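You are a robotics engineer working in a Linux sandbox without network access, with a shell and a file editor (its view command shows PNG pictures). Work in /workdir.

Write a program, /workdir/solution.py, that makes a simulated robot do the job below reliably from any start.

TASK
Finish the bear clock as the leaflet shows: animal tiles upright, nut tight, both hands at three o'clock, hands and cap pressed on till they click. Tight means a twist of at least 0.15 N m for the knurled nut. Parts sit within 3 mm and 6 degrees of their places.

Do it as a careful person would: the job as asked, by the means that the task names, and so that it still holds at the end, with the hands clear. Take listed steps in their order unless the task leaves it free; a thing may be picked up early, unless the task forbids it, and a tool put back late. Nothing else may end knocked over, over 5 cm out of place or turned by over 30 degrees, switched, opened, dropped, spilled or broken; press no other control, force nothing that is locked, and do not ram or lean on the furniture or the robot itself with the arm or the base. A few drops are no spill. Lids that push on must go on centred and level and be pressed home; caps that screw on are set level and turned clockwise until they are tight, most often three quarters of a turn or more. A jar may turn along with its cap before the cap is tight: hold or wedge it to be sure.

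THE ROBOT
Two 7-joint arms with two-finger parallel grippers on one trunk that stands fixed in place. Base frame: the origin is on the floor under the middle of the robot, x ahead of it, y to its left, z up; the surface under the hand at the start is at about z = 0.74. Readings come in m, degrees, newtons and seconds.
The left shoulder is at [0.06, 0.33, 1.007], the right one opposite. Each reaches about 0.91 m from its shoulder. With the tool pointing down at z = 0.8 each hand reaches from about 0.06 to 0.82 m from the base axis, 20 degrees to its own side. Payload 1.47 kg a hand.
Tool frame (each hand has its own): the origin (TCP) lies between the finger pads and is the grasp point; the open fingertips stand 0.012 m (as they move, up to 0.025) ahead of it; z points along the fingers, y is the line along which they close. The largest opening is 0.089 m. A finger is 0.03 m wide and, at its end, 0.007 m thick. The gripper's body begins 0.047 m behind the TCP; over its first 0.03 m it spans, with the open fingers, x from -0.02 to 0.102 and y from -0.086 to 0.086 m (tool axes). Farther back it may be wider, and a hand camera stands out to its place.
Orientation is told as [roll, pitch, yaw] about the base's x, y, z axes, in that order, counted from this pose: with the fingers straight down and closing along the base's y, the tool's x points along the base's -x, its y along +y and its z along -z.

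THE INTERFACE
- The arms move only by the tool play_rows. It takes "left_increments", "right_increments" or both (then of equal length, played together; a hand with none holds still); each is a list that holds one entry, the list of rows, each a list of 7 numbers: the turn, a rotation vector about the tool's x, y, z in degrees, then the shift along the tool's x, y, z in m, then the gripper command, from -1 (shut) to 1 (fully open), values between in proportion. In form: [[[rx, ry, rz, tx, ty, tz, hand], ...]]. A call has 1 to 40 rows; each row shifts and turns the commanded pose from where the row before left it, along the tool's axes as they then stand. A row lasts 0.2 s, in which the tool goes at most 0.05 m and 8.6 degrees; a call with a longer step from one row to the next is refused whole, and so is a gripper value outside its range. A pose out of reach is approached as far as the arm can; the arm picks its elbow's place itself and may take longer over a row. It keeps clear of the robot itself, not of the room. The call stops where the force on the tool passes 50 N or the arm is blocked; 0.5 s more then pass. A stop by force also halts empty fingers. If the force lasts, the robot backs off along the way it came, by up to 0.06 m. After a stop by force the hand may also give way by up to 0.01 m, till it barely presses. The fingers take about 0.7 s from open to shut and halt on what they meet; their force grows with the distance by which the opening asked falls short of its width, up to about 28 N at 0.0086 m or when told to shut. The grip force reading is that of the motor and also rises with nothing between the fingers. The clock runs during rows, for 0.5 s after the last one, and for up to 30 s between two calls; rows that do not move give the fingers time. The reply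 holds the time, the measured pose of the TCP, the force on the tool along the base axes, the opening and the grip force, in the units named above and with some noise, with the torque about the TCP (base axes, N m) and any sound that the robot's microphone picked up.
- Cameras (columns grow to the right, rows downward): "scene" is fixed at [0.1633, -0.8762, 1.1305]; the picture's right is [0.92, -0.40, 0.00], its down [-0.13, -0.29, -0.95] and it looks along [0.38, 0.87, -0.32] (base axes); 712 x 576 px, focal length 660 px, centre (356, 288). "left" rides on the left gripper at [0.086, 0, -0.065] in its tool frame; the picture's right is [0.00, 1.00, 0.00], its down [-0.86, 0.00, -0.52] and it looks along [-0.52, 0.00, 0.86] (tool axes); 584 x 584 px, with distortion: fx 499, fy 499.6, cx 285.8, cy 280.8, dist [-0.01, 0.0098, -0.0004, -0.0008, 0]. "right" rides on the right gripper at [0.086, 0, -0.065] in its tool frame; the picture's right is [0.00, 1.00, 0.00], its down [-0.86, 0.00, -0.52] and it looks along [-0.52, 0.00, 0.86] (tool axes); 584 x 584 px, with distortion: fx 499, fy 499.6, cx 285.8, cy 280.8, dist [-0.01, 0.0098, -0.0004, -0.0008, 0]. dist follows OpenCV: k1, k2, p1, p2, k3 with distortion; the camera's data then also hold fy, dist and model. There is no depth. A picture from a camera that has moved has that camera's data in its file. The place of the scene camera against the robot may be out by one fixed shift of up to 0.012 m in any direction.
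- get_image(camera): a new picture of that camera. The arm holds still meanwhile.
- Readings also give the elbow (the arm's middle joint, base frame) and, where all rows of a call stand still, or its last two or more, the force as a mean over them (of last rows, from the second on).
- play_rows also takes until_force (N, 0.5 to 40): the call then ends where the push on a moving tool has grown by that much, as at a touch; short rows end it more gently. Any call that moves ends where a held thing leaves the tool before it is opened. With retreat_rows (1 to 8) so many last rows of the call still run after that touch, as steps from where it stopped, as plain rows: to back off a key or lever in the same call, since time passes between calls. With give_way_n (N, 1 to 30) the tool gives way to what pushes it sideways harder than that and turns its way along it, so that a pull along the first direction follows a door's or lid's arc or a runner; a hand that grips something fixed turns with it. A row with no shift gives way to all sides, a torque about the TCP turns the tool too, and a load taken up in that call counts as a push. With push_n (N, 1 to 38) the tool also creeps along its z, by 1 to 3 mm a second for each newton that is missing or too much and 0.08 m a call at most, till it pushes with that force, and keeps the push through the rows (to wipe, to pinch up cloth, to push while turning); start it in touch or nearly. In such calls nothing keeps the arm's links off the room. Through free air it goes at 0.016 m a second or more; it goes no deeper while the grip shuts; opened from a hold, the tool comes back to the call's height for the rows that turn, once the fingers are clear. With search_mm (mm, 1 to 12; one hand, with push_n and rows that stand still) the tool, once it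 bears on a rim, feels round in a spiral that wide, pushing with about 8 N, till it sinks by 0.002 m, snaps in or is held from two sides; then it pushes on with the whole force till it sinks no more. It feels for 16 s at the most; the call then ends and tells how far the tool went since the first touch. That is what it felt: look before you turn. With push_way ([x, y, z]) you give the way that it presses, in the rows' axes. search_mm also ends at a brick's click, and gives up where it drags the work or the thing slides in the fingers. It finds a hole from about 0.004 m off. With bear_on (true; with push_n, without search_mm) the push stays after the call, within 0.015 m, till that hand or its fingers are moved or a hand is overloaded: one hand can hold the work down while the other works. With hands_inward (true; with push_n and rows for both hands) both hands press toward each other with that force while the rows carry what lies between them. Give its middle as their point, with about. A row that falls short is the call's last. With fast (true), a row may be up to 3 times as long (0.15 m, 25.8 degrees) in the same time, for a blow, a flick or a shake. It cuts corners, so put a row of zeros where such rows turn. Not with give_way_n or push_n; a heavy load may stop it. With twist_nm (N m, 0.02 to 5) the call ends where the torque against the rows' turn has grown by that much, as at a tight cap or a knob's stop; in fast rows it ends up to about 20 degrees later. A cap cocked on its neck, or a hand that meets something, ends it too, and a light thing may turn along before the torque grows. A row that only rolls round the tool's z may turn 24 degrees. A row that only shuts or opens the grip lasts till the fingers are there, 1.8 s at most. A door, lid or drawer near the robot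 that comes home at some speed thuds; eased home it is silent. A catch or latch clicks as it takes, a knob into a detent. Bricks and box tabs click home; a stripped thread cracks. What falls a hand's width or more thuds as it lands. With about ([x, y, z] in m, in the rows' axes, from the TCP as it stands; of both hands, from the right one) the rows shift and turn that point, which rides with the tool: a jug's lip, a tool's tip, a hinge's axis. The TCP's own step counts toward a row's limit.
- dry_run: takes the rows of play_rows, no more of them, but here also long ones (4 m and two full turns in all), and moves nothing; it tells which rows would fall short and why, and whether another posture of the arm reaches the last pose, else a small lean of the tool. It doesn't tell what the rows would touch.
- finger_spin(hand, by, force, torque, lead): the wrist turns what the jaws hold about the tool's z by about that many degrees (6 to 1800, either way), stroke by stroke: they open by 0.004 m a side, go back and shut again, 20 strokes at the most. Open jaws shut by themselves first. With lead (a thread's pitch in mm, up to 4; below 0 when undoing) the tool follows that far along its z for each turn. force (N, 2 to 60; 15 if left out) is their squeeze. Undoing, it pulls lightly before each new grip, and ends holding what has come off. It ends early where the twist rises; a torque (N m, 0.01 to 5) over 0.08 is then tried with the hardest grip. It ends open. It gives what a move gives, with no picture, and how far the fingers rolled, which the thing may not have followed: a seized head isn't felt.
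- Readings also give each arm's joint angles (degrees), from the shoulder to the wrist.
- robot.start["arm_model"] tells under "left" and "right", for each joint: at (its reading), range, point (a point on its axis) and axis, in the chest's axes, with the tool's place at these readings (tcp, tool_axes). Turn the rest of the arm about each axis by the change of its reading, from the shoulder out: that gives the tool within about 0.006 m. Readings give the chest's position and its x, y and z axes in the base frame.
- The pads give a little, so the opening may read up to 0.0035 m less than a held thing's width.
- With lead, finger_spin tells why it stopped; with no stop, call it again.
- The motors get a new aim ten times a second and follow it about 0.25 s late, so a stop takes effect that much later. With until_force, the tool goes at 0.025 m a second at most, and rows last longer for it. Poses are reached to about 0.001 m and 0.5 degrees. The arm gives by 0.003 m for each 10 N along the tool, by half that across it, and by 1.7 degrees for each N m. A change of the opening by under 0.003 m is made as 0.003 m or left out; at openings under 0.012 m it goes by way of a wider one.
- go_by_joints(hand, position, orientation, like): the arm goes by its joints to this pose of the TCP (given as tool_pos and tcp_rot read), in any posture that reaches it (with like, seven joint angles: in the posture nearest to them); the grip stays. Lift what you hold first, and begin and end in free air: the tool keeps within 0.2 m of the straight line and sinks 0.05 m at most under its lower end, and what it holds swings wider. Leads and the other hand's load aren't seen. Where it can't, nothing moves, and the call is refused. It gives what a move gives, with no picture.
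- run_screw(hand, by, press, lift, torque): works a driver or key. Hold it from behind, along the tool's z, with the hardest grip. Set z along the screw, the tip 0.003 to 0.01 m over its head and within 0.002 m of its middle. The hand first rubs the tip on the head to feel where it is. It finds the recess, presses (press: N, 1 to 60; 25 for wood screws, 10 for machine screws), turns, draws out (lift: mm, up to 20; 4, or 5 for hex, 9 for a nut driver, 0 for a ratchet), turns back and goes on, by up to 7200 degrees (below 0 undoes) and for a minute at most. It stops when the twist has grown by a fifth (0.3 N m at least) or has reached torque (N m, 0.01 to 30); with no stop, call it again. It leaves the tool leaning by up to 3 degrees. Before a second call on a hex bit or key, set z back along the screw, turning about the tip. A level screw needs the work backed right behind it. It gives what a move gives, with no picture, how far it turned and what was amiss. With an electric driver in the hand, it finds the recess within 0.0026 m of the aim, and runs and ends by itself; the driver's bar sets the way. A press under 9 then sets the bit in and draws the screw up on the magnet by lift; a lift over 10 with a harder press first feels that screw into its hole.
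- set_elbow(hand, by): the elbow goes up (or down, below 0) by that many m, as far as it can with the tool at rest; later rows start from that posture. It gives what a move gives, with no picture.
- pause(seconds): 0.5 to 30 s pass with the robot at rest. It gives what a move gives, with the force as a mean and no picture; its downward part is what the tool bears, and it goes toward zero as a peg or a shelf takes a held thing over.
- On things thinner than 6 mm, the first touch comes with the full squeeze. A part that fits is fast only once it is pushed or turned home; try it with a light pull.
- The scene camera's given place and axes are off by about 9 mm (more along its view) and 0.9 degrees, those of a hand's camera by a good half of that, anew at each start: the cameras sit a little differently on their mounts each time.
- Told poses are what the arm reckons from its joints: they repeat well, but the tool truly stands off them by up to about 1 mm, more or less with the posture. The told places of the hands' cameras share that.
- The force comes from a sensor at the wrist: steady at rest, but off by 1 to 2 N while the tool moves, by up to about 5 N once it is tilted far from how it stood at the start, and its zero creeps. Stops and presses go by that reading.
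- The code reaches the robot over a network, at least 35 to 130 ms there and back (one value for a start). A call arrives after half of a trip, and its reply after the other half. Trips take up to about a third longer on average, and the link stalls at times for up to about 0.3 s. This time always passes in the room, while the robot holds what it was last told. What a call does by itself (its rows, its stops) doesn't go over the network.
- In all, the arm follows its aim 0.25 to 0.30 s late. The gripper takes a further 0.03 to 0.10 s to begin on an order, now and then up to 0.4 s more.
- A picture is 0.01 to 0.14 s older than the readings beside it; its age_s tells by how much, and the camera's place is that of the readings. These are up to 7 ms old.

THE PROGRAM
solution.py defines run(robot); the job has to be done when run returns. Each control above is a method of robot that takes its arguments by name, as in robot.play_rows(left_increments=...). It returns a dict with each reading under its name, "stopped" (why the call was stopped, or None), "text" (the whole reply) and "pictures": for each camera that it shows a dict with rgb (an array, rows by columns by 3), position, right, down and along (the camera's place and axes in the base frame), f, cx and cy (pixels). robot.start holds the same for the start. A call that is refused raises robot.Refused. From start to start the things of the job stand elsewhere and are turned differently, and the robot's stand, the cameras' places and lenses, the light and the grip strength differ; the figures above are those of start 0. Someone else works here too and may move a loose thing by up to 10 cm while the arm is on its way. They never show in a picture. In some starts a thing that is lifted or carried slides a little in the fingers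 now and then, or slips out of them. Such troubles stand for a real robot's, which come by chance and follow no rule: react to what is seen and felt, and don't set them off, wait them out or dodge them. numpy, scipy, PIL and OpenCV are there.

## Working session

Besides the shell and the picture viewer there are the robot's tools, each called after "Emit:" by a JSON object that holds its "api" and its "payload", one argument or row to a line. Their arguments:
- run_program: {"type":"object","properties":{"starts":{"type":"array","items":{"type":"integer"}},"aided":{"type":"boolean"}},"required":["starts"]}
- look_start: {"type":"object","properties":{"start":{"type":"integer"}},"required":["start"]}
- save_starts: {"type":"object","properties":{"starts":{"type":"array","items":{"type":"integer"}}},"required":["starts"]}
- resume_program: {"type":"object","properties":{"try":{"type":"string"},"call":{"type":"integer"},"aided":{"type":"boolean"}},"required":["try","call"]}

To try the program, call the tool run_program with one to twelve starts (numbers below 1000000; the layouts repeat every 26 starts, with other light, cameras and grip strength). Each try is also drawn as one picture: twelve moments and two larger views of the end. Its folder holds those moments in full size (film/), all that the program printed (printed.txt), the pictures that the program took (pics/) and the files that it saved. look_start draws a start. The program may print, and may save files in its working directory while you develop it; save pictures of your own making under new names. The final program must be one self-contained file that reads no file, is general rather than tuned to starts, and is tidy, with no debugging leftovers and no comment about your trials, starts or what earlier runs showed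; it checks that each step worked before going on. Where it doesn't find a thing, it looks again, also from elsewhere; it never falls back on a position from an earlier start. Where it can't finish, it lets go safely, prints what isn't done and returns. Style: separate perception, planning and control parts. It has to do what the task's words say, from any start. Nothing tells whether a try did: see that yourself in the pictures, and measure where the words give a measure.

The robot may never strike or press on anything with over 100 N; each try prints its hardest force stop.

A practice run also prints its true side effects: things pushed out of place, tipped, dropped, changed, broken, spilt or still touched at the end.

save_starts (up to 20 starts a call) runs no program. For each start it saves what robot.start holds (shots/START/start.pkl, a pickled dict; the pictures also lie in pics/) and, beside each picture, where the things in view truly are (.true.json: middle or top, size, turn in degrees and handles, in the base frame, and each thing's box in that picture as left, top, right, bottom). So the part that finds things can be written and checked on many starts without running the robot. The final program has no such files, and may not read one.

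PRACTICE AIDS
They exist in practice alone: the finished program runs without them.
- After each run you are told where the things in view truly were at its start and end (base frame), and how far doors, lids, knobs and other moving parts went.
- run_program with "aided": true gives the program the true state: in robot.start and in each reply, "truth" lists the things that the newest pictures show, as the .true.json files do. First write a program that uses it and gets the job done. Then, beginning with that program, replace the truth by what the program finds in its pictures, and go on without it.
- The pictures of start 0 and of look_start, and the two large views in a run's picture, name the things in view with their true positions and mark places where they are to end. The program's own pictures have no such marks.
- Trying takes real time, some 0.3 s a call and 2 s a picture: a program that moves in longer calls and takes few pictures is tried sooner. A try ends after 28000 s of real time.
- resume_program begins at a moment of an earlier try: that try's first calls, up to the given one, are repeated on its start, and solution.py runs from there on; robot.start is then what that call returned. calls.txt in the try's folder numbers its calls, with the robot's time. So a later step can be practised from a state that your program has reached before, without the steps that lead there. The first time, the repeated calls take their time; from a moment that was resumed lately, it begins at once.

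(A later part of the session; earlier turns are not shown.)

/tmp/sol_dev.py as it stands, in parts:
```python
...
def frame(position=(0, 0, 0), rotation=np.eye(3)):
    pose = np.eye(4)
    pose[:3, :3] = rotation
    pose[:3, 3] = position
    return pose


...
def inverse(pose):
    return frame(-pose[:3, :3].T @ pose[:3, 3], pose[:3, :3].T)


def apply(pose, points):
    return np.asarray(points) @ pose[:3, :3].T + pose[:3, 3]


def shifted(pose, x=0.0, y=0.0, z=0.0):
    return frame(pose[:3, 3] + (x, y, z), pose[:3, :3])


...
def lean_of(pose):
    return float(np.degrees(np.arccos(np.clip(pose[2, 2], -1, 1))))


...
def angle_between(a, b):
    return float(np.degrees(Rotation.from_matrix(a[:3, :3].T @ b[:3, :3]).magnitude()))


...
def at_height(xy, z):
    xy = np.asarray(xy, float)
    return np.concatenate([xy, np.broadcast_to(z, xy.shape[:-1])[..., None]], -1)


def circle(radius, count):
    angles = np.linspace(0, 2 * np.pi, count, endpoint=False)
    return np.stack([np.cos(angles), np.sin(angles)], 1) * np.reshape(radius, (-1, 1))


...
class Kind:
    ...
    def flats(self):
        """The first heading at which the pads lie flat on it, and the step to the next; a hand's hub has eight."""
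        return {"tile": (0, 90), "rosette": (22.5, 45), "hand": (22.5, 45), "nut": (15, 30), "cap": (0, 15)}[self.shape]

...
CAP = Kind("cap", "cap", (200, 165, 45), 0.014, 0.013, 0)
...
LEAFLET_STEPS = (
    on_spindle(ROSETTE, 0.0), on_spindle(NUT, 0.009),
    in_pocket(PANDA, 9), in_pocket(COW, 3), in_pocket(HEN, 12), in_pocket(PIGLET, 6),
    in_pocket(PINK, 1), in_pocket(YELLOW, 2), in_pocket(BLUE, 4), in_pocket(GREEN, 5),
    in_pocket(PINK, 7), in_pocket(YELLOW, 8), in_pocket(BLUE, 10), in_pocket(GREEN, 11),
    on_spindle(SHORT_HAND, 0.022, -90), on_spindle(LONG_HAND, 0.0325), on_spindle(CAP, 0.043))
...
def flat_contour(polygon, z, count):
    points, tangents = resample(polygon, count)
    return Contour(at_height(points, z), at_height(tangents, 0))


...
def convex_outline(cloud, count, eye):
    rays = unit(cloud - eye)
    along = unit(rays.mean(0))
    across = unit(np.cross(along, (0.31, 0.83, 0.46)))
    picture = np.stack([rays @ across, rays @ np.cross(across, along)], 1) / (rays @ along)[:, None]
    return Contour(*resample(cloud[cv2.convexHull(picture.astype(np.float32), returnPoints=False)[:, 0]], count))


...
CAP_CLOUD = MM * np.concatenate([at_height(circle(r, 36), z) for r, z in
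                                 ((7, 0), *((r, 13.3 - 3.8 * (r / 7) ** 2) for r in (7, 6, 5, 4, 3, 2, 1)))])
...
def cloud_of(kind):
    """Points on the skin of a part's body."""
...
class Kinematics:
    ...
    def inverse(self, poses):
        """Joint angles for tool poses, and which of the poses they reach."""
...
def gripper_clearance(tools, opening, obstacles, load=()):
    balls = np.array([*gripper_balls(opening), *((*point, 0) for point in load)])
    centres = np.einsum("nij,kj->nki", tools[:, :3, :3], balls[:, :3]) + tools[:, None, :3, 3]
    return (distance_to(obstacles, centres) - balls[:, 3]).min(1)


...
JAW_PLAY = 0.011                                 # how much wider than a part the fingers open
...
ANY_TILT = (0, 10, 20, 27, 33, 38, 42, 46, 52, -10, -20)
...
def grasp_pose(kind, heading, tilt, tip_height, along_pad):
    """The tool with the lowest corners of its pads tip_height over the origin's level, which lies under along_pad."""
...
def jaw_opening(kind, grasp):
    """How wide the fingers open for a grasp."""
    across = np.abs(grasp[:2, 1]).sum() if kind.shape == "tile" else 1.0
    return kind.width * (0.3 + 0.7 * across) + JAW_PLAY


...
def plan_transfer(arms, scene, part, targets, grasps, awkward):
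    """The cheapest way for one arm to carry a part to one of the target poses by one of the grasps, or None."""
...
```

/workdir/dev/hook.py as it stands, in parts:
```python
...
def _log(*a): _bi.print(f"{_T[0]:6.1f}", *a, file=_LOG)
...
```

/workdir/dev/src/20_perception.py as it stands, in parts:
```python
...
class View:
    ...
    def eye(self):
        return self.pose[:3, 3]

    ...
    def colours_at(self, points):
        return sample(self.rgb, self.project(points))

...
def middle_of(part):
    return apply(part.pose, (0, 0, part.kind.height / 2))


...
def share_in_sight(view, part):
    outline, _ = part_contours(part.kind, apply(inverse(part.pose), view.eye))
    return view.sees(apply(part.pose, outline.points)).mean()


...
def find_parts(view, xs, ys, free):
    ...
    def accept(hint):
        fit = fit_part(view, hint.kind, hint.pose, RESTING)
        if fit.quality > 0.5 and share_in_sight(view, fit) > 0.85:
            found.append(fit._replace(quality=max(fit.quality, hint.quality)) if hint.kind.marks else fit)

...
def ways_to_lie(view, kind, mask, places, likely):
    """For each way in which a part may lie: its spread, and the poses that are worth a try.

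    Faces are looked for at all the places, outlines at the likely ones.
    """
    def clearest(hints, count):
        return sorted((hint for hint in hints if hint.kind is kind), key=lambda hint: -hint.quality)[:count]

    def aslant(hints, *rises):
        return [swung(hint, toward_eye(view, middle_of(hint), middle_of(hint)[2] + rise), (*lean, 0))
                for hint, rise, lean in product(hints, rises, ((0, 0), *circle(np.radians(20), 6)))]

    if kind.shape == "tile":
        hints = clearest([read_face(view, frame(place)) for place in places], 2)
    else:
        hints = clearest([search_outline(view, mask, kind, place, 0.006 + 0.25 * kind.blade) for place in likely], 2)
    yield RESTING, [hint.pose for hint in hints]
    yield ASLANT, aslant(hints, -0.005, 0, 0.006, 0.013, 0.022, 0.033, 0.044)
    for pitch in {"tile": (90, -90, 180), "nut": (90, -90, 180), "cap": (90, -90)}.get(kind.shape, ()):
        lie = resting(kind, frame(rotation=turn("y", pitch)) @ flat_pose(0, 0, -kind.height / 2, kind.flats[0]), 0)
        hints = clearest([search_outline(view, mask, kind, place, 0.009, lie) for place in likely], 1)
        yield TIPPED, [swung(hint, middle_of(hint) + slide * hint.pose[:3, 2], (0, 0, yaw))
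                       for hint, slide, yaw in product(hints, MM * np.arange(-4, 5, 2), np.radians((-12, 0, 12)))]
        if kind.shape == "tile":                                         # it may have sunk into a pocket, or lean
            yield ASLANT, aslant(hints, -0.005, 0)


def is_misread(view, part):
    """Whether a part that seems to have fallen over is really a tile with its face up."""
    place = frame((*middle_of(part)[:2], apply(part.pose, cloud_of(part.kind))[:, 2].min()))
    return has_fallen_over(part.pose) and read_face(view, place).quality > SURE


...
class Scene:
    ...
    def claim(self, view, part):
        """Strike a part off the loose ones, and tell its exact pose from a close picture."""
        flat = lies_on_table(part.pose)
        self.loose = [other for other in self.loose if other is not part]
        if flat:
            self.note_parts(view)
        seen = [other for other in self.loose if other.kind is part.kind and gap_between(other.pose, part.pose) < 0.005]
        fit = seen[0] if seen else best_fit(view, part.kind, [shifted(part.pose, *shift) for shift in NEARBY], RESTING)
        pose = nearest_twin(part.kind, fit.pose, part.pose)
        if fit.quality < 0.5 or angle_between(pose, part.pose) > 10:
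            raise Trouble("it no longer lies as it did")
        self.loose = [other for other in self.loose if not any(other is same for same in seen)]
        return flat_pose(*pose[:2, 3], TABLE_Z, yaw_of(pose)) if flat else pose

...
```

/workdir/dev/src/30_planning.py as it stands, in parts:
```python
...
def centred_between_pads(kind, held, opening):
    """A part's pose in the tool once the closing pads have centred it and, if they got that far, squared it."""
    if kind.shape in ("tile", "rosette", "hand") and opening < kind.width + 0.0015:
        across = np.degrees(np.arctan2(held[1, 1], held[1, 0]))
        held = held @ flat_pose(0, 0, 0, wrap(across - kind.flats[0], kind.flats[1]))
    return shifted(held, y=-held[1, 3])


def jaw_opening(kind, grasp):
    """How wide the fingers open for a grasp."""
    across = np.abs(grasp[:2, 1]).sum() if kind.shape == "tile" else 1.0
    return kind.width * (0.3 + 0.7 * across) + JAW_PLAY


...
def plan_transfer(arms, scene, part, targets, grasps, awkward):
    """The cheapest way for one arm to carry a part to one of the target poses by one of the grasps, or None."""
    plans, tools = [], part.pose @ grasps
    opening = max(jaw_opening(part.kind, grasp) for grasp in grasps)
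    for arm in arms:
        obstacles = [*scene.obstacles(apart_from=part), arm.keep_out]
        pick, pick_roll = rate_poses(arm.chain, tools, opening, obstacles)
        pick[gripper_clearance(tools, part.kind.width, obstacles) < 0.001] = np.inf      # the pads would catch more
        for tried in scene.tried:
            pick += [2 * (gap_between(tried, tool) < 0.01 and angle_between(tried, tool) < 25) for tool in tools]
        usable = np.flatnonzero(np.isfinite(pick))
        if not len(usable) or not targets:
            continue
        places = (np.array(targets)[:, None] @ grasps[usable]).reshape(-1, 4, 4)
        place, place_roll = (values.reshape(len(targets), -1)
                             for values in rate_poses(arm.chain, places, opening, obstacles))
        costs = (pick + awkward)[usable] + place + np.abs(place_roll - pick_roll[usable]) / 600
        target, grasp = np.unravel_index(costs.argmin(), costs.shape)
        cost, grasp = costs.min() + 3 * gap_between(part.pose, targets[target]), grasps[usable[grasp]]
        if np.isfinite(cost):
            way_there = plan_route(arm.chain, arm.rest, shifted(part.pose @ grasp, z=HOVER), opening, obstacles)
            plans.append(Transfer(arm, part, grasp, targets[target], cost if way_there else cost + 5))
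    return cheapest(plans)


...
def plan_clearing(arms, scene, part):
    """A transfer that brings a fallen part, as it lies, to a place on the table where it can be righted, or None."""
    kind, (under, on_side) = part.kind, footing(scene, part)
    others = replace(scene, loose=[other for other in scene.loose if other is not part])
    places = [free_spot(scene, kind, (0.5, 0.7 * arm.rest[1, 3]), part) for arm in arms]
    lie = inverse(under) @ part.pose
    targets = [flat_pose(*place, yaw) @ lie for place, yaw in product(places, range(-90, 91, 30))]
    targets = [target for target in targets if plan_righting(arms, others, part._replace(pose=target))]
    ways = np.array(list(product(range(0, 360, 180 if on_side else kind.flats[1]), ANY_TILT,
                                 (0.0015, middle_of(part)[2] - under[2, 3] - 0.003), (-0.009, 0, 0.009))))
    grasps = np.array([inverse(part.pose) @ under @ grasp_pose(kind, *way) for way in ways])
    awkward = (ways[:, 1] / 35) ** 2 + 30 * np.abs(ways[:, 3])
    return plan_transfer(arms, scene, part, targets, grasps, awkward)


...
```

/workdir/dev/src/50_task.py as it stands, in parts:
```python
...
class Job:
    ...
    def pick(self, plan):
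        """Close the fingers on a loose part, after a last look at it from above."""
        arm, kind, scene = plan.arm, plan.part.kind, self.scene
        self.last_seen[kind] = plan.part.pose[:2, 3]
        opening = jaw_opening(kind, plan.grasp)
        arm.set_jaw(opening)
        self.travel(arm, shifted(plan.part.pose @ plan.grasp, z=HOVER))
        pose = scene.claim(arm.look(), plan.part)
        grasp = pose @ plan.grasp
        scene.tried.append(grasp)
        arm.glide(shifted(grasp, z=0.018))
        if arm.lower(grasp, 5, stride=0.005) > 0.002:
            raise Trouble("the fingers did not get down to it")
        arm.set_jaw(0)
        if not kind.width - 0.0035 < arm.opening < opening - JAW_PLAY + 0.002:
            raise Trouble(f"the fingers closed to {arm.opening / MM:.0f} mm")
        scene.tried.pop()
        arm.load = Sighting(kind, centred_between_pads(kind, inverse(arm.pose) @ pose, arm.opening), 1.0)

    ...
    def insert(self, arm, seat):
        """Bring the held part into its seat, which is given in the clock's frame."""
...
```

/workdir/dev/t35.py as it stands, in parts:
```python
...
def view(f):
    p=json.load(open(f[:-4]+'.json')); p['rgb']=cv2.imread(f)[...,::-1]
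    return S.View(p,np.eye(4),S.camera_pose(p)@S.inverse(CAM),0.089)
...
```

View /workdir/out/a.png

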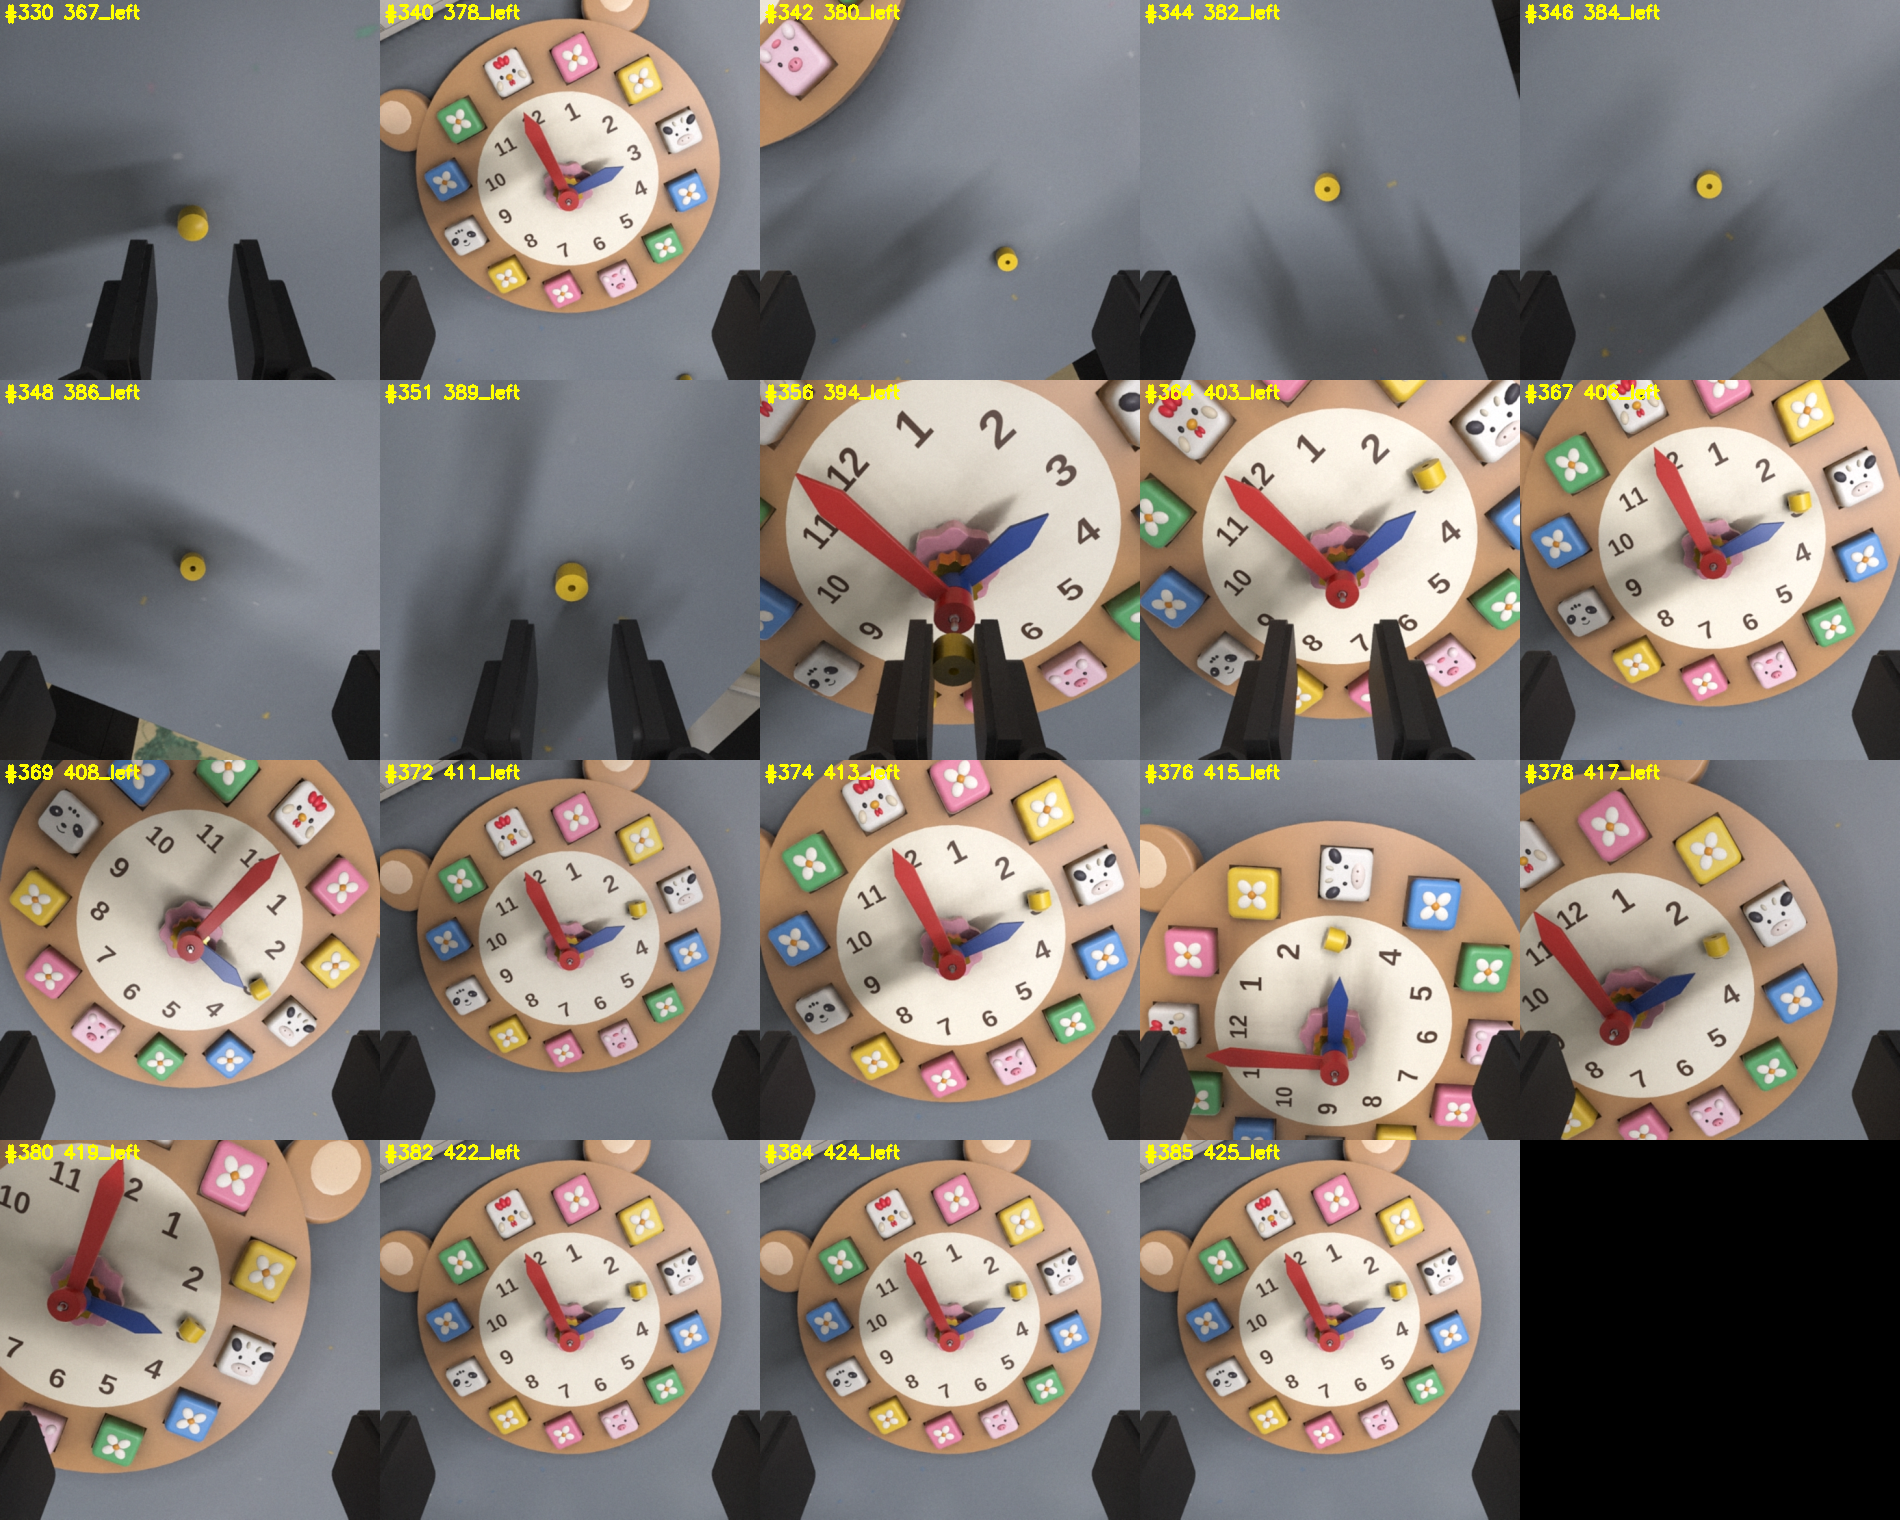

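```bash
cd /workdir; cat dev/src/10_models.py | sed -n 1,283p | grep -v "^    (\|^        (" | cut -c1-130 | sed -n 1,240p
```

```text
# ======================================================================================
# Models: the kit, its surroundings and the gripper
# ======================================================================================

TABLE_Z = 0.740

# The clock's frame lies in the middle of its top face, with x toward 12 o'clock.
CLOCK_HEIGHT = 0.030
CLOCK_RADIUS = 0.134
DIAL_RADIUS = 0.0799
DIAL_HEIGHT = 0.0004
POCKET_RING = 0.105
POCKET_HALF = 0.0153
POCKET_DEPTH = 0.005
SPINDLE_HEIGHT = 0.048
EARS = np.array([[0.108, 0.098], [0.108, -0.098]])
EAR_RADIUS = 0.025
NUMERALS = MM * np.array([                       # centres of the ink of 1 to 12

# The leaflet's frame lies under the middle of its lower edge, with x away from the robot.
LEAFLET_HALF_WIDTH = 0.210
LEAFLET_HEIGHT = 0.265
LEAFLET_SLOPE = 0.56                             # how far it leans back per unit of height

# The free part of the table around the clock, up to the walls and the neighbouring kit.
ROOM_AHEAD, ROOM_BEHIND, ROOM_LEFT, ROOM_RIGHT = 0.39, 0.39, 0.62, 0.57


def pocket_centre(hour):
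    angle = np.radians(30 * hour)
    return POCKET_RING * np.array([np.cos(angle), -np.sin(angle)])


@dataclass(frozen=True)
class Kind:
    """A kind of part. Its frame lies in the middle of its foot; x is the picture's up or the hand's tip."""
    name: str
    shape: str
    colour: tuple
    width: float                                 # between the pads
    height: float
    symmetry: float                              # degrees after which it looks the same; 0 if round
    marks: tuple = ()                            # ellipses on a tile: x, y, half axes (mm), turn, colour
    hole: float = 0.0                            # radius
    blade: float = 0.0                           # from a hand's hub to its tip

    @property
    def flats(self):
        """The first heading at which the pads lie flat on it, and the step to the next; a hand's hub has eight."""
        return {"tile": (0, 90), "rosette": (22.5, 45), "hand": (22.5, 45), "nut": (15, 30), "cap": (0, 15)}[self.shape]

    @property
    def clicks(self):
        return self.shape in ("hand", "cap")

    @property
    def radius(self):
        return self.width * {"tile": 0.65, "rosette": 0.55}.get(self.shape, 0.52)


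def both_sides(x, y, along, across, angle, colour):
    return (x, y, along, across, angle, colour), (x, -y, along, across, -angle, colour)


WHITE, BLACK, RED, ORANGE, CREAM = (225, 222, 220), (48, 44, 52), (215, 45, 65), (215, 140, 45), (205, 195, 175)
MARK_HEIGHT = 0.0146
FLOWER = (*both_sides(4.2, 4.2, 4.3, 3.35, 45, WHITE), *both_sides(-4.2, 4.2, 4.3, 3.35, -45, WHITE),
          (0, 0, 2.4, 2.4, 0, ORANGE))
HEN_FACE = (*both_sides(8.4, 4.0, 3.7, 2.6, 25, RED), (9.2, 0, 4.1, 2.5, 0, RED),
            *both_sides(-1.0, 5.5, 1.65, 1.45, 0, BLACK), *both_sides(-8.0, 1.2, 2.2, 1.25, 0, RED),
            *both_sides(-6.0, 10.0, 3.9, 2.6, -25, CREAM), (-3.5, 0, 2.4, 2.9, 0, ORANGE))
COW_FACE = (*both_sides(7.0, 10.0, 4.3, 3.2, 43, BLACK), *both_sides(9.5, 3.4, 2.3, 1.35, 15, CREAM),
            *both_sides(0.5, 4.6, 1.3, 1.1, 0, BLACK), (-6.5, 0, 4.0, 7.3, 0, (220, 195, 195)),
            *both_sides(-6.0, 2.65, 0.7, 0.65, 0, (110, 80, 80)))
PIGLET_FACE = (*both_sides(9.0, 9.0, 3.8, 3.3, 0, (228, 215, 222)), (9.0, 0, 1.65, 2.9, 0, (220, 125, 150)),
               *both_sides(1.0, 6.0, 1.3, 1.15, 0, BLACK), (-4.0, 0, 3.15, 4.3, 0, (205, 115, 140)),
               *both_sides(-4.5, 1.7, 1.0, 0.7, 0, (140, 65, 80)))
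PANDA_FACE = (*both_sides(1.0, 8.5, 4.2, 3.15, -55, BLACK), (-2.5, 0, 1.3, 1.85, 0, BLACK),
              (8.5, 0, 1.5, 1.1, 0, BLACK), *both_sides(8.0, 3.0, 1.1, 1.1, 0, BLACK),
              *both_sides(1.0, 7.6, 0.8, 0.8, 0, WHITE))


def tile_kind(name, colour, marks):
    return Kind(name, "tile", colour, 0.029, 0.014, 90 if marks is FLOWER else 360, marks)


HEN = tile_kind("hen tile", WHITE, HEN_FACE)
COW = tile_kind("cow tile", WHITE, COW_FACE)
PIGLET = tile_kind("piglet tile", (222, 182, 202), PIGLET_FACE)
PANDA = tile_kind("panda tile", WHITE, PANDA_FACE)
PINK = tile_kind("pink flower tile", (222, 125, 162), FLOWER)
YELLOW = tile_kind("yellow flower tile", (212, 180, 65), FLOWER)
BLUE = tile_kind("blue flower tile", (80, 135, 205), FLOWER)
GREEN = tile_kind("green flower tile", (88, 165, 108), FLOWER)
ROSETTE = Kind("rosette", "rosette", (225, 152, 178), 0.040, 0.009, 45, hole=0.0047)
NUT = Kind("knurled nut", "nut", (135, 100, 30), 0.024, 0.012, 30, hole=0.0043)
SHORT_HAND = Kind("short hand", "hand", (45, 65, 135), 0.016, 0.010, 360, hole=0.0032, blade=0.050)
LONG_HAND = Kind("long hand", "hand", (170, 45, 48), 0.016, 0.010, 360, hole=0.0024, blade=0.074)
CAP = Kind("cap", "cap", (200, 165, 45), 0.014, 0.013, 0)
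NUT_BOSS = 0.0087                                # radius of the collar under the knurl
TILES = (HEN, COW, PIGLET, PANDA, PINK, YELLOW, BLUE, GREEN)
FITTINGS = (ROSETTE, LONG_HAND, SHORT_HAND, NUT, CAP)

Step = namedtuple("Step", "kind seat")           # the seat is the part's pose in the clock's frame


def in_pocket(kind, hour):
    return Step(kind, flat_pose(*pocket_centre(hour), -POCKET_DEPTH, 0))


def on_spindle(kind, height, yaw=0):
    return Step(kind, flat_pose(0, 0, height, yaw))


LEAFLET_STEPS = (
    on_spindle(ROSETTE, 0.0), on_spindle(NUT, 0.009),
    in_pocket(PANDA, 9), in_pocket(COW, 3), in_pocket(HEN, 12), in_pocket(PIGLET, 6),
    in_pocket(PINK, 1), in_pocket(YELLOW, 2), in_pocket(BLUE, 4), in_pocket(GREEN, 5),
    in_pocket(PINK, 7), in_pocket(YELLOW, 8), in_pocket(BLUE, 10), in_pocket(GREEN, 11),
    on_spindle(SHORT_HAND, 0.022, -90), on_spindle(LONG_HAND, 0.0325), on_spindle(CAP, 0.043))

# Contours are points with tangents that run anticlockwise round the thing, as the eye sees it.
Contour = namedtuple("Contour", "points tangents")


def joined(*contours):
    return Contour(np.concatenate([c.points for c in contours]), np.concatenate([c.tangents for c in contours]))


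def selected(contour, keep):
    return Contour(contour.points[keep], contour.tangents[keep])


def flat_contour(polygon, z, count):
    points, tangents = resample(polygon, count)
    return Contour(at_height(points, z), at_height(tangents, 0))


def prism_contours(polygon, bottom, top, count, eye):
    """The outline of an upright prism, and the near rim of its top."""
    rim = flat_contour(polygon, top, count)
    facing = np.cross(rim.tangents, eye - rim.points)[:, 2] < 0
    return Contour(at_height(rim.points[:, :2], np.where(facing, bottom, top)), rim.tangents), selected(rim, facing)


def convex_outline(cloud, count, eye):
    rays = unit(cloud - eye)
    along = unit(rays.mean(0))
    across = unit(np.cross(along, (0.31, 0.83, 0.46)))
    picture = np.stack([rays @ across, rays @ np.cross(across, along)], 1) / (rays @ along)[:, None]
    return Contour(*resample(cloud[cv2.convexHull(picture.astype(np.float32), returnPoints=False)[:, 0]], count))


def tile_cloud(half=0.0145, corner=0.0048, edge=0.0038, bottom=0.001, top=0.015):
    """Points on a tile's skin: rounded at its upright corners and round its top."""
    around = circle(1, 32) @ turn("z", 360 / 64)[:2, :2]
    rings = [at_height(np.sign(around) * (half - corner) + around * corner, bottom)]
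    for angle in np.radians(np.linspace(0, 90, 6)):
        ring = np.sign(around) * (half - corner) + around * (corner - edge * (1 - np.cos(angle)))
        rings.append(at_height(ring, top - edge * (1 - np.sin(angle))))
    return np.concatenate(rings)


TILE_CLOUD = tile_cloud()
CAP_CLOUD = MM * np.concatenate([at_height(circle(r, 36), z) for r, z in
                                 ((7, 0), *((r, 13.3 - 3.8 * (r / 7) ** 2) for r in (7, 6, 5, 4, 3, 2, 1)))])


def body_of(kind):
    """Outline from above, bottom and top of the rosette, the nut's knurl or a hand's hub."""
    angles = np.linspace(0, 2 * np.pi, 192, endpoint=False)
    if kind is ROSETTE:
        return circle(0.0189 + 0.0029 * np.cos(4 * angles) ** 2, 192), 0.0005, kind.height
    if kind is NUT:
        return circle(0.0113 + 0.0016 * np.cos(6 * angles) ** 2, 192), 0.0032, kind.height
    return circle(kind.width / 2, 192), 0.0, kind.height


def cloud_of(kind):
    """Points on the skin of a part's body."""
    if kind.shape in ("tile", "cap"):
        return CAP_CLOUD if kind is CAP else TILE_CLOUD
    outline, bottom, top = body_of(kind)
    foot = circle(NUT_BOSS, 48) if kind is NUT else outline
    return np.concatenate([at_height(foot, 0), at_height(outline, bottom), at_height(outline, top)])


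def blade_of(kind):
    """Outline from above, bottom and top of a hand's blade."""
    shoulder = kind.blade - 0.014
    outline = np.array([(0.0075, -0.00405), (shoulder, -0.006), (kind.blade, 0), (shoulder, 0.006), (0.0075, 0.00405)])
    return outline, 0.0 if kind is SHORT_HAND else 0.0015, 0.0021


def mark_outline(mark):
    x, y, along, across, angle, _ = mark
    return MM * ((circle(1, 24) * (along, across)) @ turn("z", angle)[:2, :2].T + (x, y))


def covered_by_mark(points, mark):
    x, y, along, across, angle, _ = mark
    local = (points[:, :2] / MM - (x, y)) @ turn("z", angle)[:2, :2]
    return np.hypot(local[:, 0] / (along + 0.5), local[:, 1] / (across + 0.5)) < 1


@lru_cache(None)
def face_contour(marks):
    """The free edges of the larger marks on a tile."""
    marks = [mark for mark in marks if min(mark[2:4]) > 1.0]
    contours = []
    for mark in marks:
        contour = flat_contour(mark_outline(mark), MARK_HEIGHT, int(4 + 2 * (mark[2] + mark[3])))
        for other in marks:
            if other is not mark:
                contour = selected(contour, ~covered_by_mark(contour.points, other))
        contours.append(contour)
    return joined(*contours)


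def unhidden(contour, eye, *drums):
    """The stretches of a contour that no drum (radius, bottom, top) round the z axis hides from the eye."""
    rays = contour.points[:, None] + unit(eye - contour.points)[:, None] * np.arange(MM, 0.025, MM)[:, None]
    return selected(contour, distance_to([cylinder(frame(), *drum) for drum in drums], rays).min(1) > 0)


def fallen_nut_contour(eye):
    knurl, bottom, top = body_of(NUT)
    rims = [flat_contour(knurl, z, 96) for z in (bottom, top)] + [flat_contour(circle(NUT_BOSS, 48), 0, 60)]
    rims += [flat_contour(circle(NUT.hole, 32), z, 24) for z in (0, top)]
    return unhidden(joined(*rims), eye, (0.011, bottom, top), (NUT_BOSS, 0, top))


def part_contours(kind, eye):
    """A part's outline and the edges inside it, for an eye given in the part's frame."""
    if kind.shape in ("tile", "cap"):
        outline = convex_outline(cloud_of(kind), 72, eye)
        return outline, face_contour(kind.marks) if kind.marks else selected(outline, slice(0))
    if kind is NUT and eye[2] - kind.height < 0.2 * np.linalg.norm(eye):
        return convex_outline(cloud_of(kind), 24, eye), fallen_nut_contour(eye)
    outline, rim = prism_contours(*body_of(kind), 48 if kind.blade else 96, eye)
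```

```bash
cd /workdir; python - <<'E'
import cv2,numpy as np
P='runs/056_start2050/pics/'
L=[('367_left',296,343),('380_left',380,400),('382_left',287,290),('384_left',291,285),('386_left',296,289),('389_left',294,312),('394_left',298,430),('415_left',300,275),('417_left',301,285),('419_left',295,293)]
ims=[]
for n,x,y in L:
    im=cv2.imread(P+n+'.png'); ims.append(cv2.resize(im[y-50:y+50,x-50:x+50],None,fx=3,fy=3,interpolation=cv2.INTER_CUBIC))
cv2.imwrite('out/a.png',np.vstack([np.hstack(ims[:5]),np.hstack(ims[5:])]))
E
```

```text
(no output)
```

View /workdir/out/a.png

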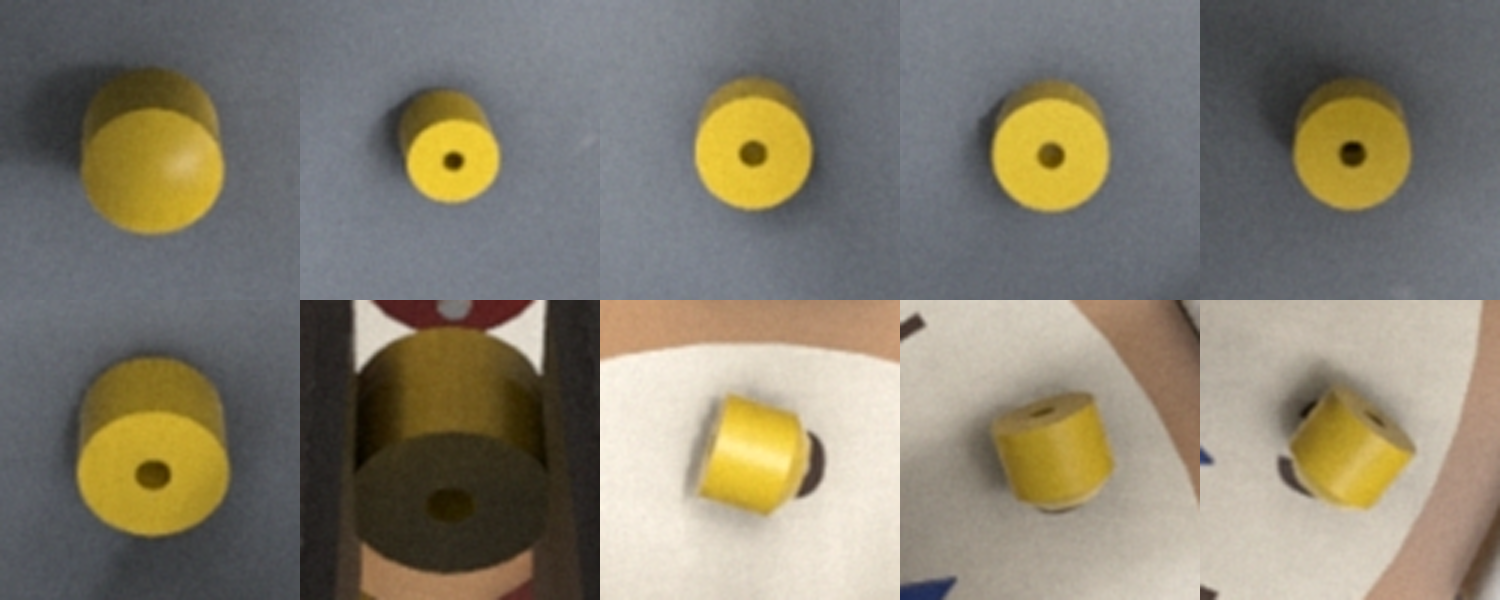

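```bash
cd /workdir; sed -n '/^def part_contours/,$p' dev/src/10_models.py; sed -n 60,159p dev/src/00_head.py | grep -n "^def \|^class " ; cat dev/build.py; sed -n 1,110p dev/hook.py | cut -c1-200
```

```text
def part_contours(kind, eye):
    """A part's outline and the edges inside it, for an eye given in the part's frame."""
    if kind.shape in ("tile", "cap"):
        outline = convex_outline(cloud_of(kind), 72, eye)
        return outline, face_contour(kind.marks) if kind.marks else selected(outline, slice(0))
    if kind is NUT and eye[2] - kind.height < 0.2 * np.linalg.norm(eye):
        return convex_outline(cloud_of(kind), 24, eye), fallen_nut_contour(eye)
    outline, rim = prism_contours(*body_of(kind), 48 if kind.blade else 96, eye)
    hole = flat_contour(circle(kind.hole, 32), kind.height, 24)
    if kind.blade:
        blade, _ = prism_contours(*blade_of(kind), 70, eye)
        root = (outline.points[:, 0] > 0) & (np.abs(outline.points[:, 1]) < 0.005) & (outline.points[:, 2] < MM)
        outline = joined(selected(outline, ~root), unhidden(blade, eye, (kind.width / 2 + MM, 0.002, kind.height)))
    return outline, joined(rim, hole)


def part_boxes(kind, pose, margin=0.0015):
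    half = (kind.width / 2 if kind.shape == "tile" else kind.radius) + margin
    boxes = [Box(pose, (-half, -half, 0), (half, half, kind.height + margin), 0.004 if kind.shape == "tile" else half)]
    if kind.blade:
        boxes.append(Box(pose, (0, -0.006 - margin, 0), (kind.blade + margin, 0.006 + margin, 0.002 + margin)))
    return boxes


FOREARM_RADIUS = 0.125                           # with the housings of the elbow and the wrist
WRIST = np.array([0, 0, -0.25])                  # in the tool's frame
FULL_OPENING = 0.089
PAD_HALF_WIDTH = 0.015
FINGER_SECTIONS = (                              # half width, thickness, and from where to where behind the tip
    (0.015, 0.007, 0, 0.042), (0.010, 0.014, 0.008, 0.045), (0.014, 0.045, 0.040, 0.08))
CAMERA_PLACE = np.array([0.086, 0, -0.065])
CAMERA_VIEW = np.array([-0.517, 0, 0.856])


def fingertip_reach(opening):
    """How far the fingertips stand ahead of the TCP."""
    return float(np.interp(opening, (0, 0.018, 0.029, 0.036, 0.0446, 0.067, 0.089),
                           (0.0245, 0.025, 0.0248, 0.0244, 0.0236, 0.0193, 0.0122)))


def finger_boxes(tool, opening, margin=0.0012):
    tip, inner = fingertip_reach(opening), opening / 2 - margin
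    boxes = []
    for half, thick, front, back in FINGER_SECTIONS:
        for near, far in ((inner, inner + thick + 2 * margin), (-inner - thick - 2 * margin, -inner)):
            boxes.append(Box(tool, (-half - margin, near, tip - back), (half + margin, far, tip - front + margin)))
    return boxes


2:def shifted(pose, x=0.0, y=0.0, z=0.0):
6:def yaw_of(pose):
10:def lean_of(pose):
14:def wrap(degrees, period=360.0):
18:def gap_between(a, b):
23:def angle_between(a, b):
27:def between(a, b, share):
32:def paced(start, goal, stride=0.04, degrees=8.0):
38:def unit(vectors):
42:def at_height(xy, z):
47:def circle(radius, count):
52:def grid(xs, ys):
56:def resample(polygon, count):
70:def cylinder(pose, radius, bottom, top):
74:def distance_to(boxes, points):
87:def hidden_by(boxes, eye, points):
import sys; sys.path.insert(0,'/workdir/dev')
from common import source
s=source()
if 'final' not in sys.argv[1:]:
    for f in sys.argv[1:]: s+='\n'+open(f).read()
    s+=open('/workdir/dev/hook.py').read()
open('/workdir/solution.py','w').write(s); compile(s,'s','exec'); print(len(s.splitlines()),'lines')


# ---- dev hook ----
import pickle as _pk, time as _tm, traceback as _tb, builtins as _bi
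_LOG = open("log.txt", "w", buffering=1)
_EV = []
_T = [0.0]
np.set_printoptions(precision=2, suppress=True, linewidth=250)
def _log(*a): _bi.print(f"{_T[0]:6.1f}", *a, file=_LOG)
def print(*a): _bi.print(f"{_T[0]:.0f}", " ".join(map(str, a))[:90]); _log("PRINT", *a)
def _d(a, b):
    e = inverse(a) @ b
    return np.r_[e[:3, 3] * 1e3, Rotation.from_matrix(e[:3, :3]).as_rotvec(degrees=True)]
_call = Link.call
_N = [0]
def _c(self, control, **k):
    r = _call(self, control, **k); _T[0] = r["t"]; _N[0] += 1
    h = k.get("hand") or ("left" if "left_increments" in k else "right")
    n = len(k[h + "_increments"][0]) if control == "play_rows" else ""
    o = {a: b for a, b in k.items() if "increments" not in a and a not in ("hand", "position", "orientation", "like", "push_way")}
    x = {a: b for a, b in r.items() if not a.startswith(("left", "right", "chest", "stopped")) and a not in ("t", "text", "truth", "pictures")}
    _log(f"#{_N[0]}", h[0], control[:6], n, o or "", np.array(r[h + "_tool_pos"]) * 1e3, "F", r[h + "_force"], "Mz", r[h + "_moment"][2], "w", r[h + "_width"], "J", np.round(r[h + "_joint angles"]).as
    return r
Link.call = _c
_pic = Link.picture
def _p(self, camera):
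    _N[0] += 1
    return _pic(self, camera)
Link.picture = _p
_look = Arm.look
def _l(self):
    pic = self.link.picture(self.name)
    v = View(pic, self.mount, self.pose, self.opening); v.n = len(_EV)
    pic = dict(pic); pic["rgb"] = cv2.imencode(".png", np.asarray(pic["rgb"]))[1]
    _EV.append(dict(pic=pic, arm=self.name, mount=self.mount, tool=self.pose, opening=self.opening, call=_N[0], fits=[],
                    clock=_JOB[0].scene.clock, leaflet=_JOB[0].scene.leaflet, done=[(s.kind.name, s.seat) for s in _JOB[0].scene.done]))
    _log(f"#{_N[0]} picture {v.n}", self.name, "pose-aim", _d(self.aim, self.pose))
    return v
Arm.look = _l
def _wrap(name, show):
    f = globals()[name]
    def g(*a, **k):
        t = _tm.process_time(); r = f(*a, **k); show(r, _tm.process_time() - t, *a, **k); return r
    globals()[name] = g
def _rec(v, *x): _EV[v.n]["fits"].append(x)
def _sp(r, t, v, *a, **k):
    _log("   parts", f"{t:.1f}s", [f"{s.kind.name[:5]} {s.pose[0,3]*1e3:.1f} {s.pose[1,3]*1e3:.1f} {yaw_of(s.pose):.0f} q{s.quality:.2f}" for s in r])
    for s in r: _rec(v, "part", s.kind.name, s.pose, s.quality)
_wrap("find_parts", _sp)
def _sh(r, t, v, kind, held, *a, **k):
    _log("   held", kind.name, _d(held, r.pose), f"q{r.quality:.2f} {t:.1f}s"); _rec(v, "held", kind.name, v.tool @ r.pose, r.quality, held)
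_wrap("fit_held", _sh)
def _sc(r, t, v, guess, *a, **k):
    _log("   clock", None if r is None else _d(guess, r)); _rec(v, "clock", None, r, 0, guess)
_wrap("fit_clock", _sc)
_wrap("calibrate", lambda r, t, *a: _log("   calib", _d(np.eye(4), r[0]), r[1][:3, 3] * 1e3, round(yaw_of(r[1]), 2), "err", round(r[2] * 1e3, 2)))
_wrap("find_leaflet", lambda r, t, *a: _log("   leaflet", None if r is None else (r[:2, 3] * 1e3, round(yaw_of(r))), f"{t:.1f}s"))
_sus = Scene.suspect
def _su(self, v, kind, near):
    t = _tm.process_time(); r = _sus(self, v, kind, near)
    _log("   suspect", kind.name, r and (middle_of(r) * 1e3, round(lean_of(r.pose)), round(r.quality, 2)), f"{_tm.process_time() - t:.1f}s")
    if r: _rec(v, "part", kind.name, r.pose, r.quality)
    return r
Scene.suspect = _su
_ns = Scene.note_stray
def _n(self, views, s):
    _ns(self, views, s)
    r = self.loose[-1]
    if r.kind is s.kind:
        for v in views: _rec(v, "part", r.kind.name, r.pose, r.quality)
Scene.note_stray = _n
_wrap("plan_carry", lambda r, t, *a: r or _log("   BY JOINTS"))
def _ss(r, t, arms, scene, step):
    p = r[0]
    _log("PLAN", step.kind.name, r[1], p and (p.arm.name, p.part.pose[:2, 3] * 1e3, "tilt", round(np.degrees(np.arcsin(p.grasp[2, 0]))), "cost", round(p.cost, 2)), f"{t:.1f}s")
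_wrap("plan_step", _ss)
_bf = best_fit
_LAST = []
def best_fit(*a, **k):
    r = _bf(*a, **k); _LAST[:] = [r]; return r
_is = Scene.is_seated
def _iss(self, v, kind, seat, degrees):
    _LAST.clear(); r = _is(self, v, kind, seat, degrees)
    if _LAST:
        _rec(v, "part", kind.name, _LAST[0].pose, _LAST[0].quality)
        _log("   SEATED", r, kind.name, _d(self.clock @ seat, _LAST[0].pose), round(_LAST[0].quality, 2))
    return r
Scene.is_seated = _iss
_ht = Scene.has_turned
def _htt(self, v, kind, seat):
    r = _ht(self, v, kind, seat); p = _LAST[0]; _rec(v, "part", kind.name, p.pose, p.quality)
    _log("   TURNED", r, kind.name, _d(self.clock @ seat, p.pose), round(p.quality, 2), round(share_in_sight(v, p), 2), "heading", round(wrap(yaw_of(p.pose) - yaw_of(v.tool) - 180))); return r
Scene.has_turned = _htt
_sk = Job.sink
def _snk(self, arm, kind, goal):
    r = _sk(self, arm, kind, goal); _log("   SUNK", r, kind.name, _d(goal, arm.pose)); return r
Job.sink = _snk
_JOB = []
_init = Job.__init__
def _i(self, robot): _JOB.append(self); _init(self, robot)
Job.__init__ = _i
_run = run
def run(robot):
    try:
        _run(robot)
    except Exception:
        _log(_tb.format_exc()); _bi.print(_tb.format_exc()[-150:])
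    _pk.dump(dict(ev=_EV, mounts={a.name: a.mount for a in _JOB[0].arms}), open("ev.pkl", "wb"))
    _bi.print("sim time", _T[0], "calls", _N[0])
```

```bash
cd /workdir; cat > dev/ed.py <<'E'
def sub(f,a,b):
    f={'M':'10_models','P':'20_perception','L':'30_planning','C':'40_control','T':'50_task','H':'00_head'}[f]; f=f'/workdir/dev/src/{f}.py'
    s=open(f).read(); assert s.count(a)==1,(f,a,s.count(a)); open(f,'w').write(s.replace(a,b))
E
python - <<'E'
import sys; sys.path.insert(0,'dev')
from ed import sub
sub('M','''NUT_BOSS = 0.0087                                # radius of the collar under the knurl
''','''NUT_BOSS = 0.0087                                # radius of the collar under the knurl
CAP_BORE = 0.0016                                # radius of the hole in its foot
''')
sub('M','''    if kind.shape in ("tile", "cap"):
        outline = convex_outline(cloud_of(kind), 72, eye)
''','''    if kind is CAP and eye[2] < -0.7 * np.linalg.norm(eye):
        return convex_outline(CAP_CLOUD, 72, eye), flat_contour(circle(CAP_BORE, 32), 0, 12)
    if kind.shape in ("tile", "cap"):
        outline = convex_outline(cloud_of(kind), 72, eye)
''')
sub('P','''    for pitch in {"tile": (90, -90, 180), "nut": (90, -90, 180), "cap": (90, -90)}.get(kind.shape, ()):
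''','''    for pitch in (90, -90, 180) if kind.shape in ("tile", "nut", "cap") else ():
''')
sub('P','''    """Whether a part that seems to have fallen over is really a tile with its face up."""
    place = frame((*middle_of(part)[:2], apply(part.pose, cloud_of(part.kind))[:, 2].min()))
''','''    """Whether the top of a part belies its pose: a face is seen on an upright tile, and a bore on an upturned cap."""
    if part.kind is CAP:
        top = middle_of(part) + (0, 0, CAP.height / 2)
        middle, rim = (view.colours_at(top + at_height(circle(radius, 12), 0)).mean(1) for radius in (0.001, 0.0045))
        return lean_of(part.pose) < 135 and middle.min() < 0.6 * np.median(rim)
    place = frame((*middle_of(part)[:2], apply(part.pose, cloud_of(part.kind))[:, 2].min()))
''')
sub('P','''        if fit.quality > 0.5 and share_in_sight(view, fit) > 0.85:
''','''        if fit.quality > 0.5 and share_in_sight(view, fit) > 0.85 and not is_misread(view, fit):
''')
sub('P','''        if fit.quality < 0.5 or angle_between(pose, part.pose) > 10:
''','''        if fit.quality < 0.5 or angle_between(pose, part.pose) > 10 or is_misread(view, fit):
''')
sub('L','''    if kind.shape in ("tile", "rosette", "hand") and opening < kind.width + 0.0015:
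''','''    if kind.shape in ("tile", "rosette", "hand") and -0.004 < opening - kind.width < 0.0015:
''')
sub('L','''    return shifted(held, y=-held[1, 3])
''','''    return shifted(held, y=-apply(held, (0, 0, kind.height / 2))[1])
''')
sub('L','''def jaw_opening(kind, grasp):
    """How wide the fingers open for a grasp."""
    across = np.abs(grasp[:2, 1]).sum() if kind.shape == "tile" else 1.0
    return kind.width * (0.3 + 0.7 * across) + JAW_PLAY
''','''def pad_gaps(kind, grasp):
    """How far apart the pads are when they have closed on a part, and when they are open for the grasp."""
    if abs(grasp[2, 1]) > 0.7:
        return kind.height, kind.height + JAW_PLAY
    across = np.abs(grasp[:2, 1]).sum() if kind.shape == "tile" else 1.0
    return kind.width, kind.width * (0.3 + 0.7 * across) + JAW_PLAY
''')
sub('L','''    opening = max(jaw_opening(part.kind, grasp) for grasp in grasps)
''','''    closed, opening = max(pad_gaps(part.kind, grasp) for grasp in grasps)
''')
sub('L','''        pick[gripper_clearance(tools, part.kind.width, obstacles) < 0.001] = np.inf      # the pads would catch more
''','''        pick[gripper_clearance(tools, closed, obstacles) < 0.001] = np.inf               # the pads would catch more
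''')
sub('L','''    ways = np.array(list(product(range(0, 360, 180 if on_side else kind.flats[1]), ANY_TILT,
                                 (0.0015, middle_of(part)[2] - under[2, 3] - 0.003), (-0.009, 0, 0.009))))
    grasps = np.array([inverse(part.pose) @ under @ grasp_pose(kind, *way) for way in ways])
    awkward = (ways[:, 1] / 35) ** 2 + 30 * np.abs(ways[:, 3])
    return plan_transfer(arms, scene, part, targets, grasps, awkward)
''','''    tip_heights = (0.0015, middle_of(part)[2] - under[2, 3] - 0.003)
    for headings in ((0, 180), (90, 270)) if on_side else (range(0, 360, kind.flats[1]),):   # by its sides, or its ends
        ways = np.array(list(product(headings, ANY_TILT, tip_heights, (-0.009, 0, 0.009))))
        grasps = np.array([inverse(part.pose) @ under @ grasp_pose(kind, *way) for way in ways])
        plan = plan_transfer(arms, scene, part, targets, grasps, (ways[:, 1] / 35) ** 2 + 30 * np.abs(ways[:, 3]))
        if plan:
            return plan
    return None
''')
sub('T','''        opening = jaw_opening(kind, plan.grasp)
''','''        closed, opening = pad_gaps(kind, plan.grasp)
''')
sub('T','''        if not kind.width - 0.0035 < arm.opening''','''        if not closed - 0.0035 < arm.opening''')
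E
grep -n jaw_opening dev/src/* dev/hook.py; sed -n 1,60p dev/x6.py | cut -c1-170
```

```text
LEAFLET_STEPS = LEAFLET_STEPS[:2]
```

```bash
cd /workdir; cat > dev/xlog.py <<'E'
_ns2 = Scene.note_stray
def _n2(self, views, s):
    before = list(self.loose)
    _ns2(self, views, s)
    for r in self.loose[-1:]:
        if r.kind is s.kind and not any(r is b for b in before): _log("STRAY", r.kind.name, middle_of(r) * 1e3, "rel", (middle_of(r) - self.clock[:3, 3]) * 1e3, round(lean_of(r.pose)), round(r.quality, 2))
Scene.note_stray = _n2
_pc = plan_clearing
def plan_clearing(*a):
    r = _pc(*a); _log("  clearing", bool(r), r and round(r.grasp[2, 1], 1)); return r
E
cat > dev/x9r.py <<'E'
_prep = Job.prepare
def _pp(self):
    self.scene.done = list(LEAFLET_STEPS[:-1]); _prep(self)
Job.prepare = _pp
E
sed -i 's/^    r = self.loose\[-1\]$/    r = self.loose[-1] if self.loose else s._replace(kind=None)/' dev/hook.py
python dev/build.py dev/xlog.py dev/x9r.py
```

```text
2166 lines
```

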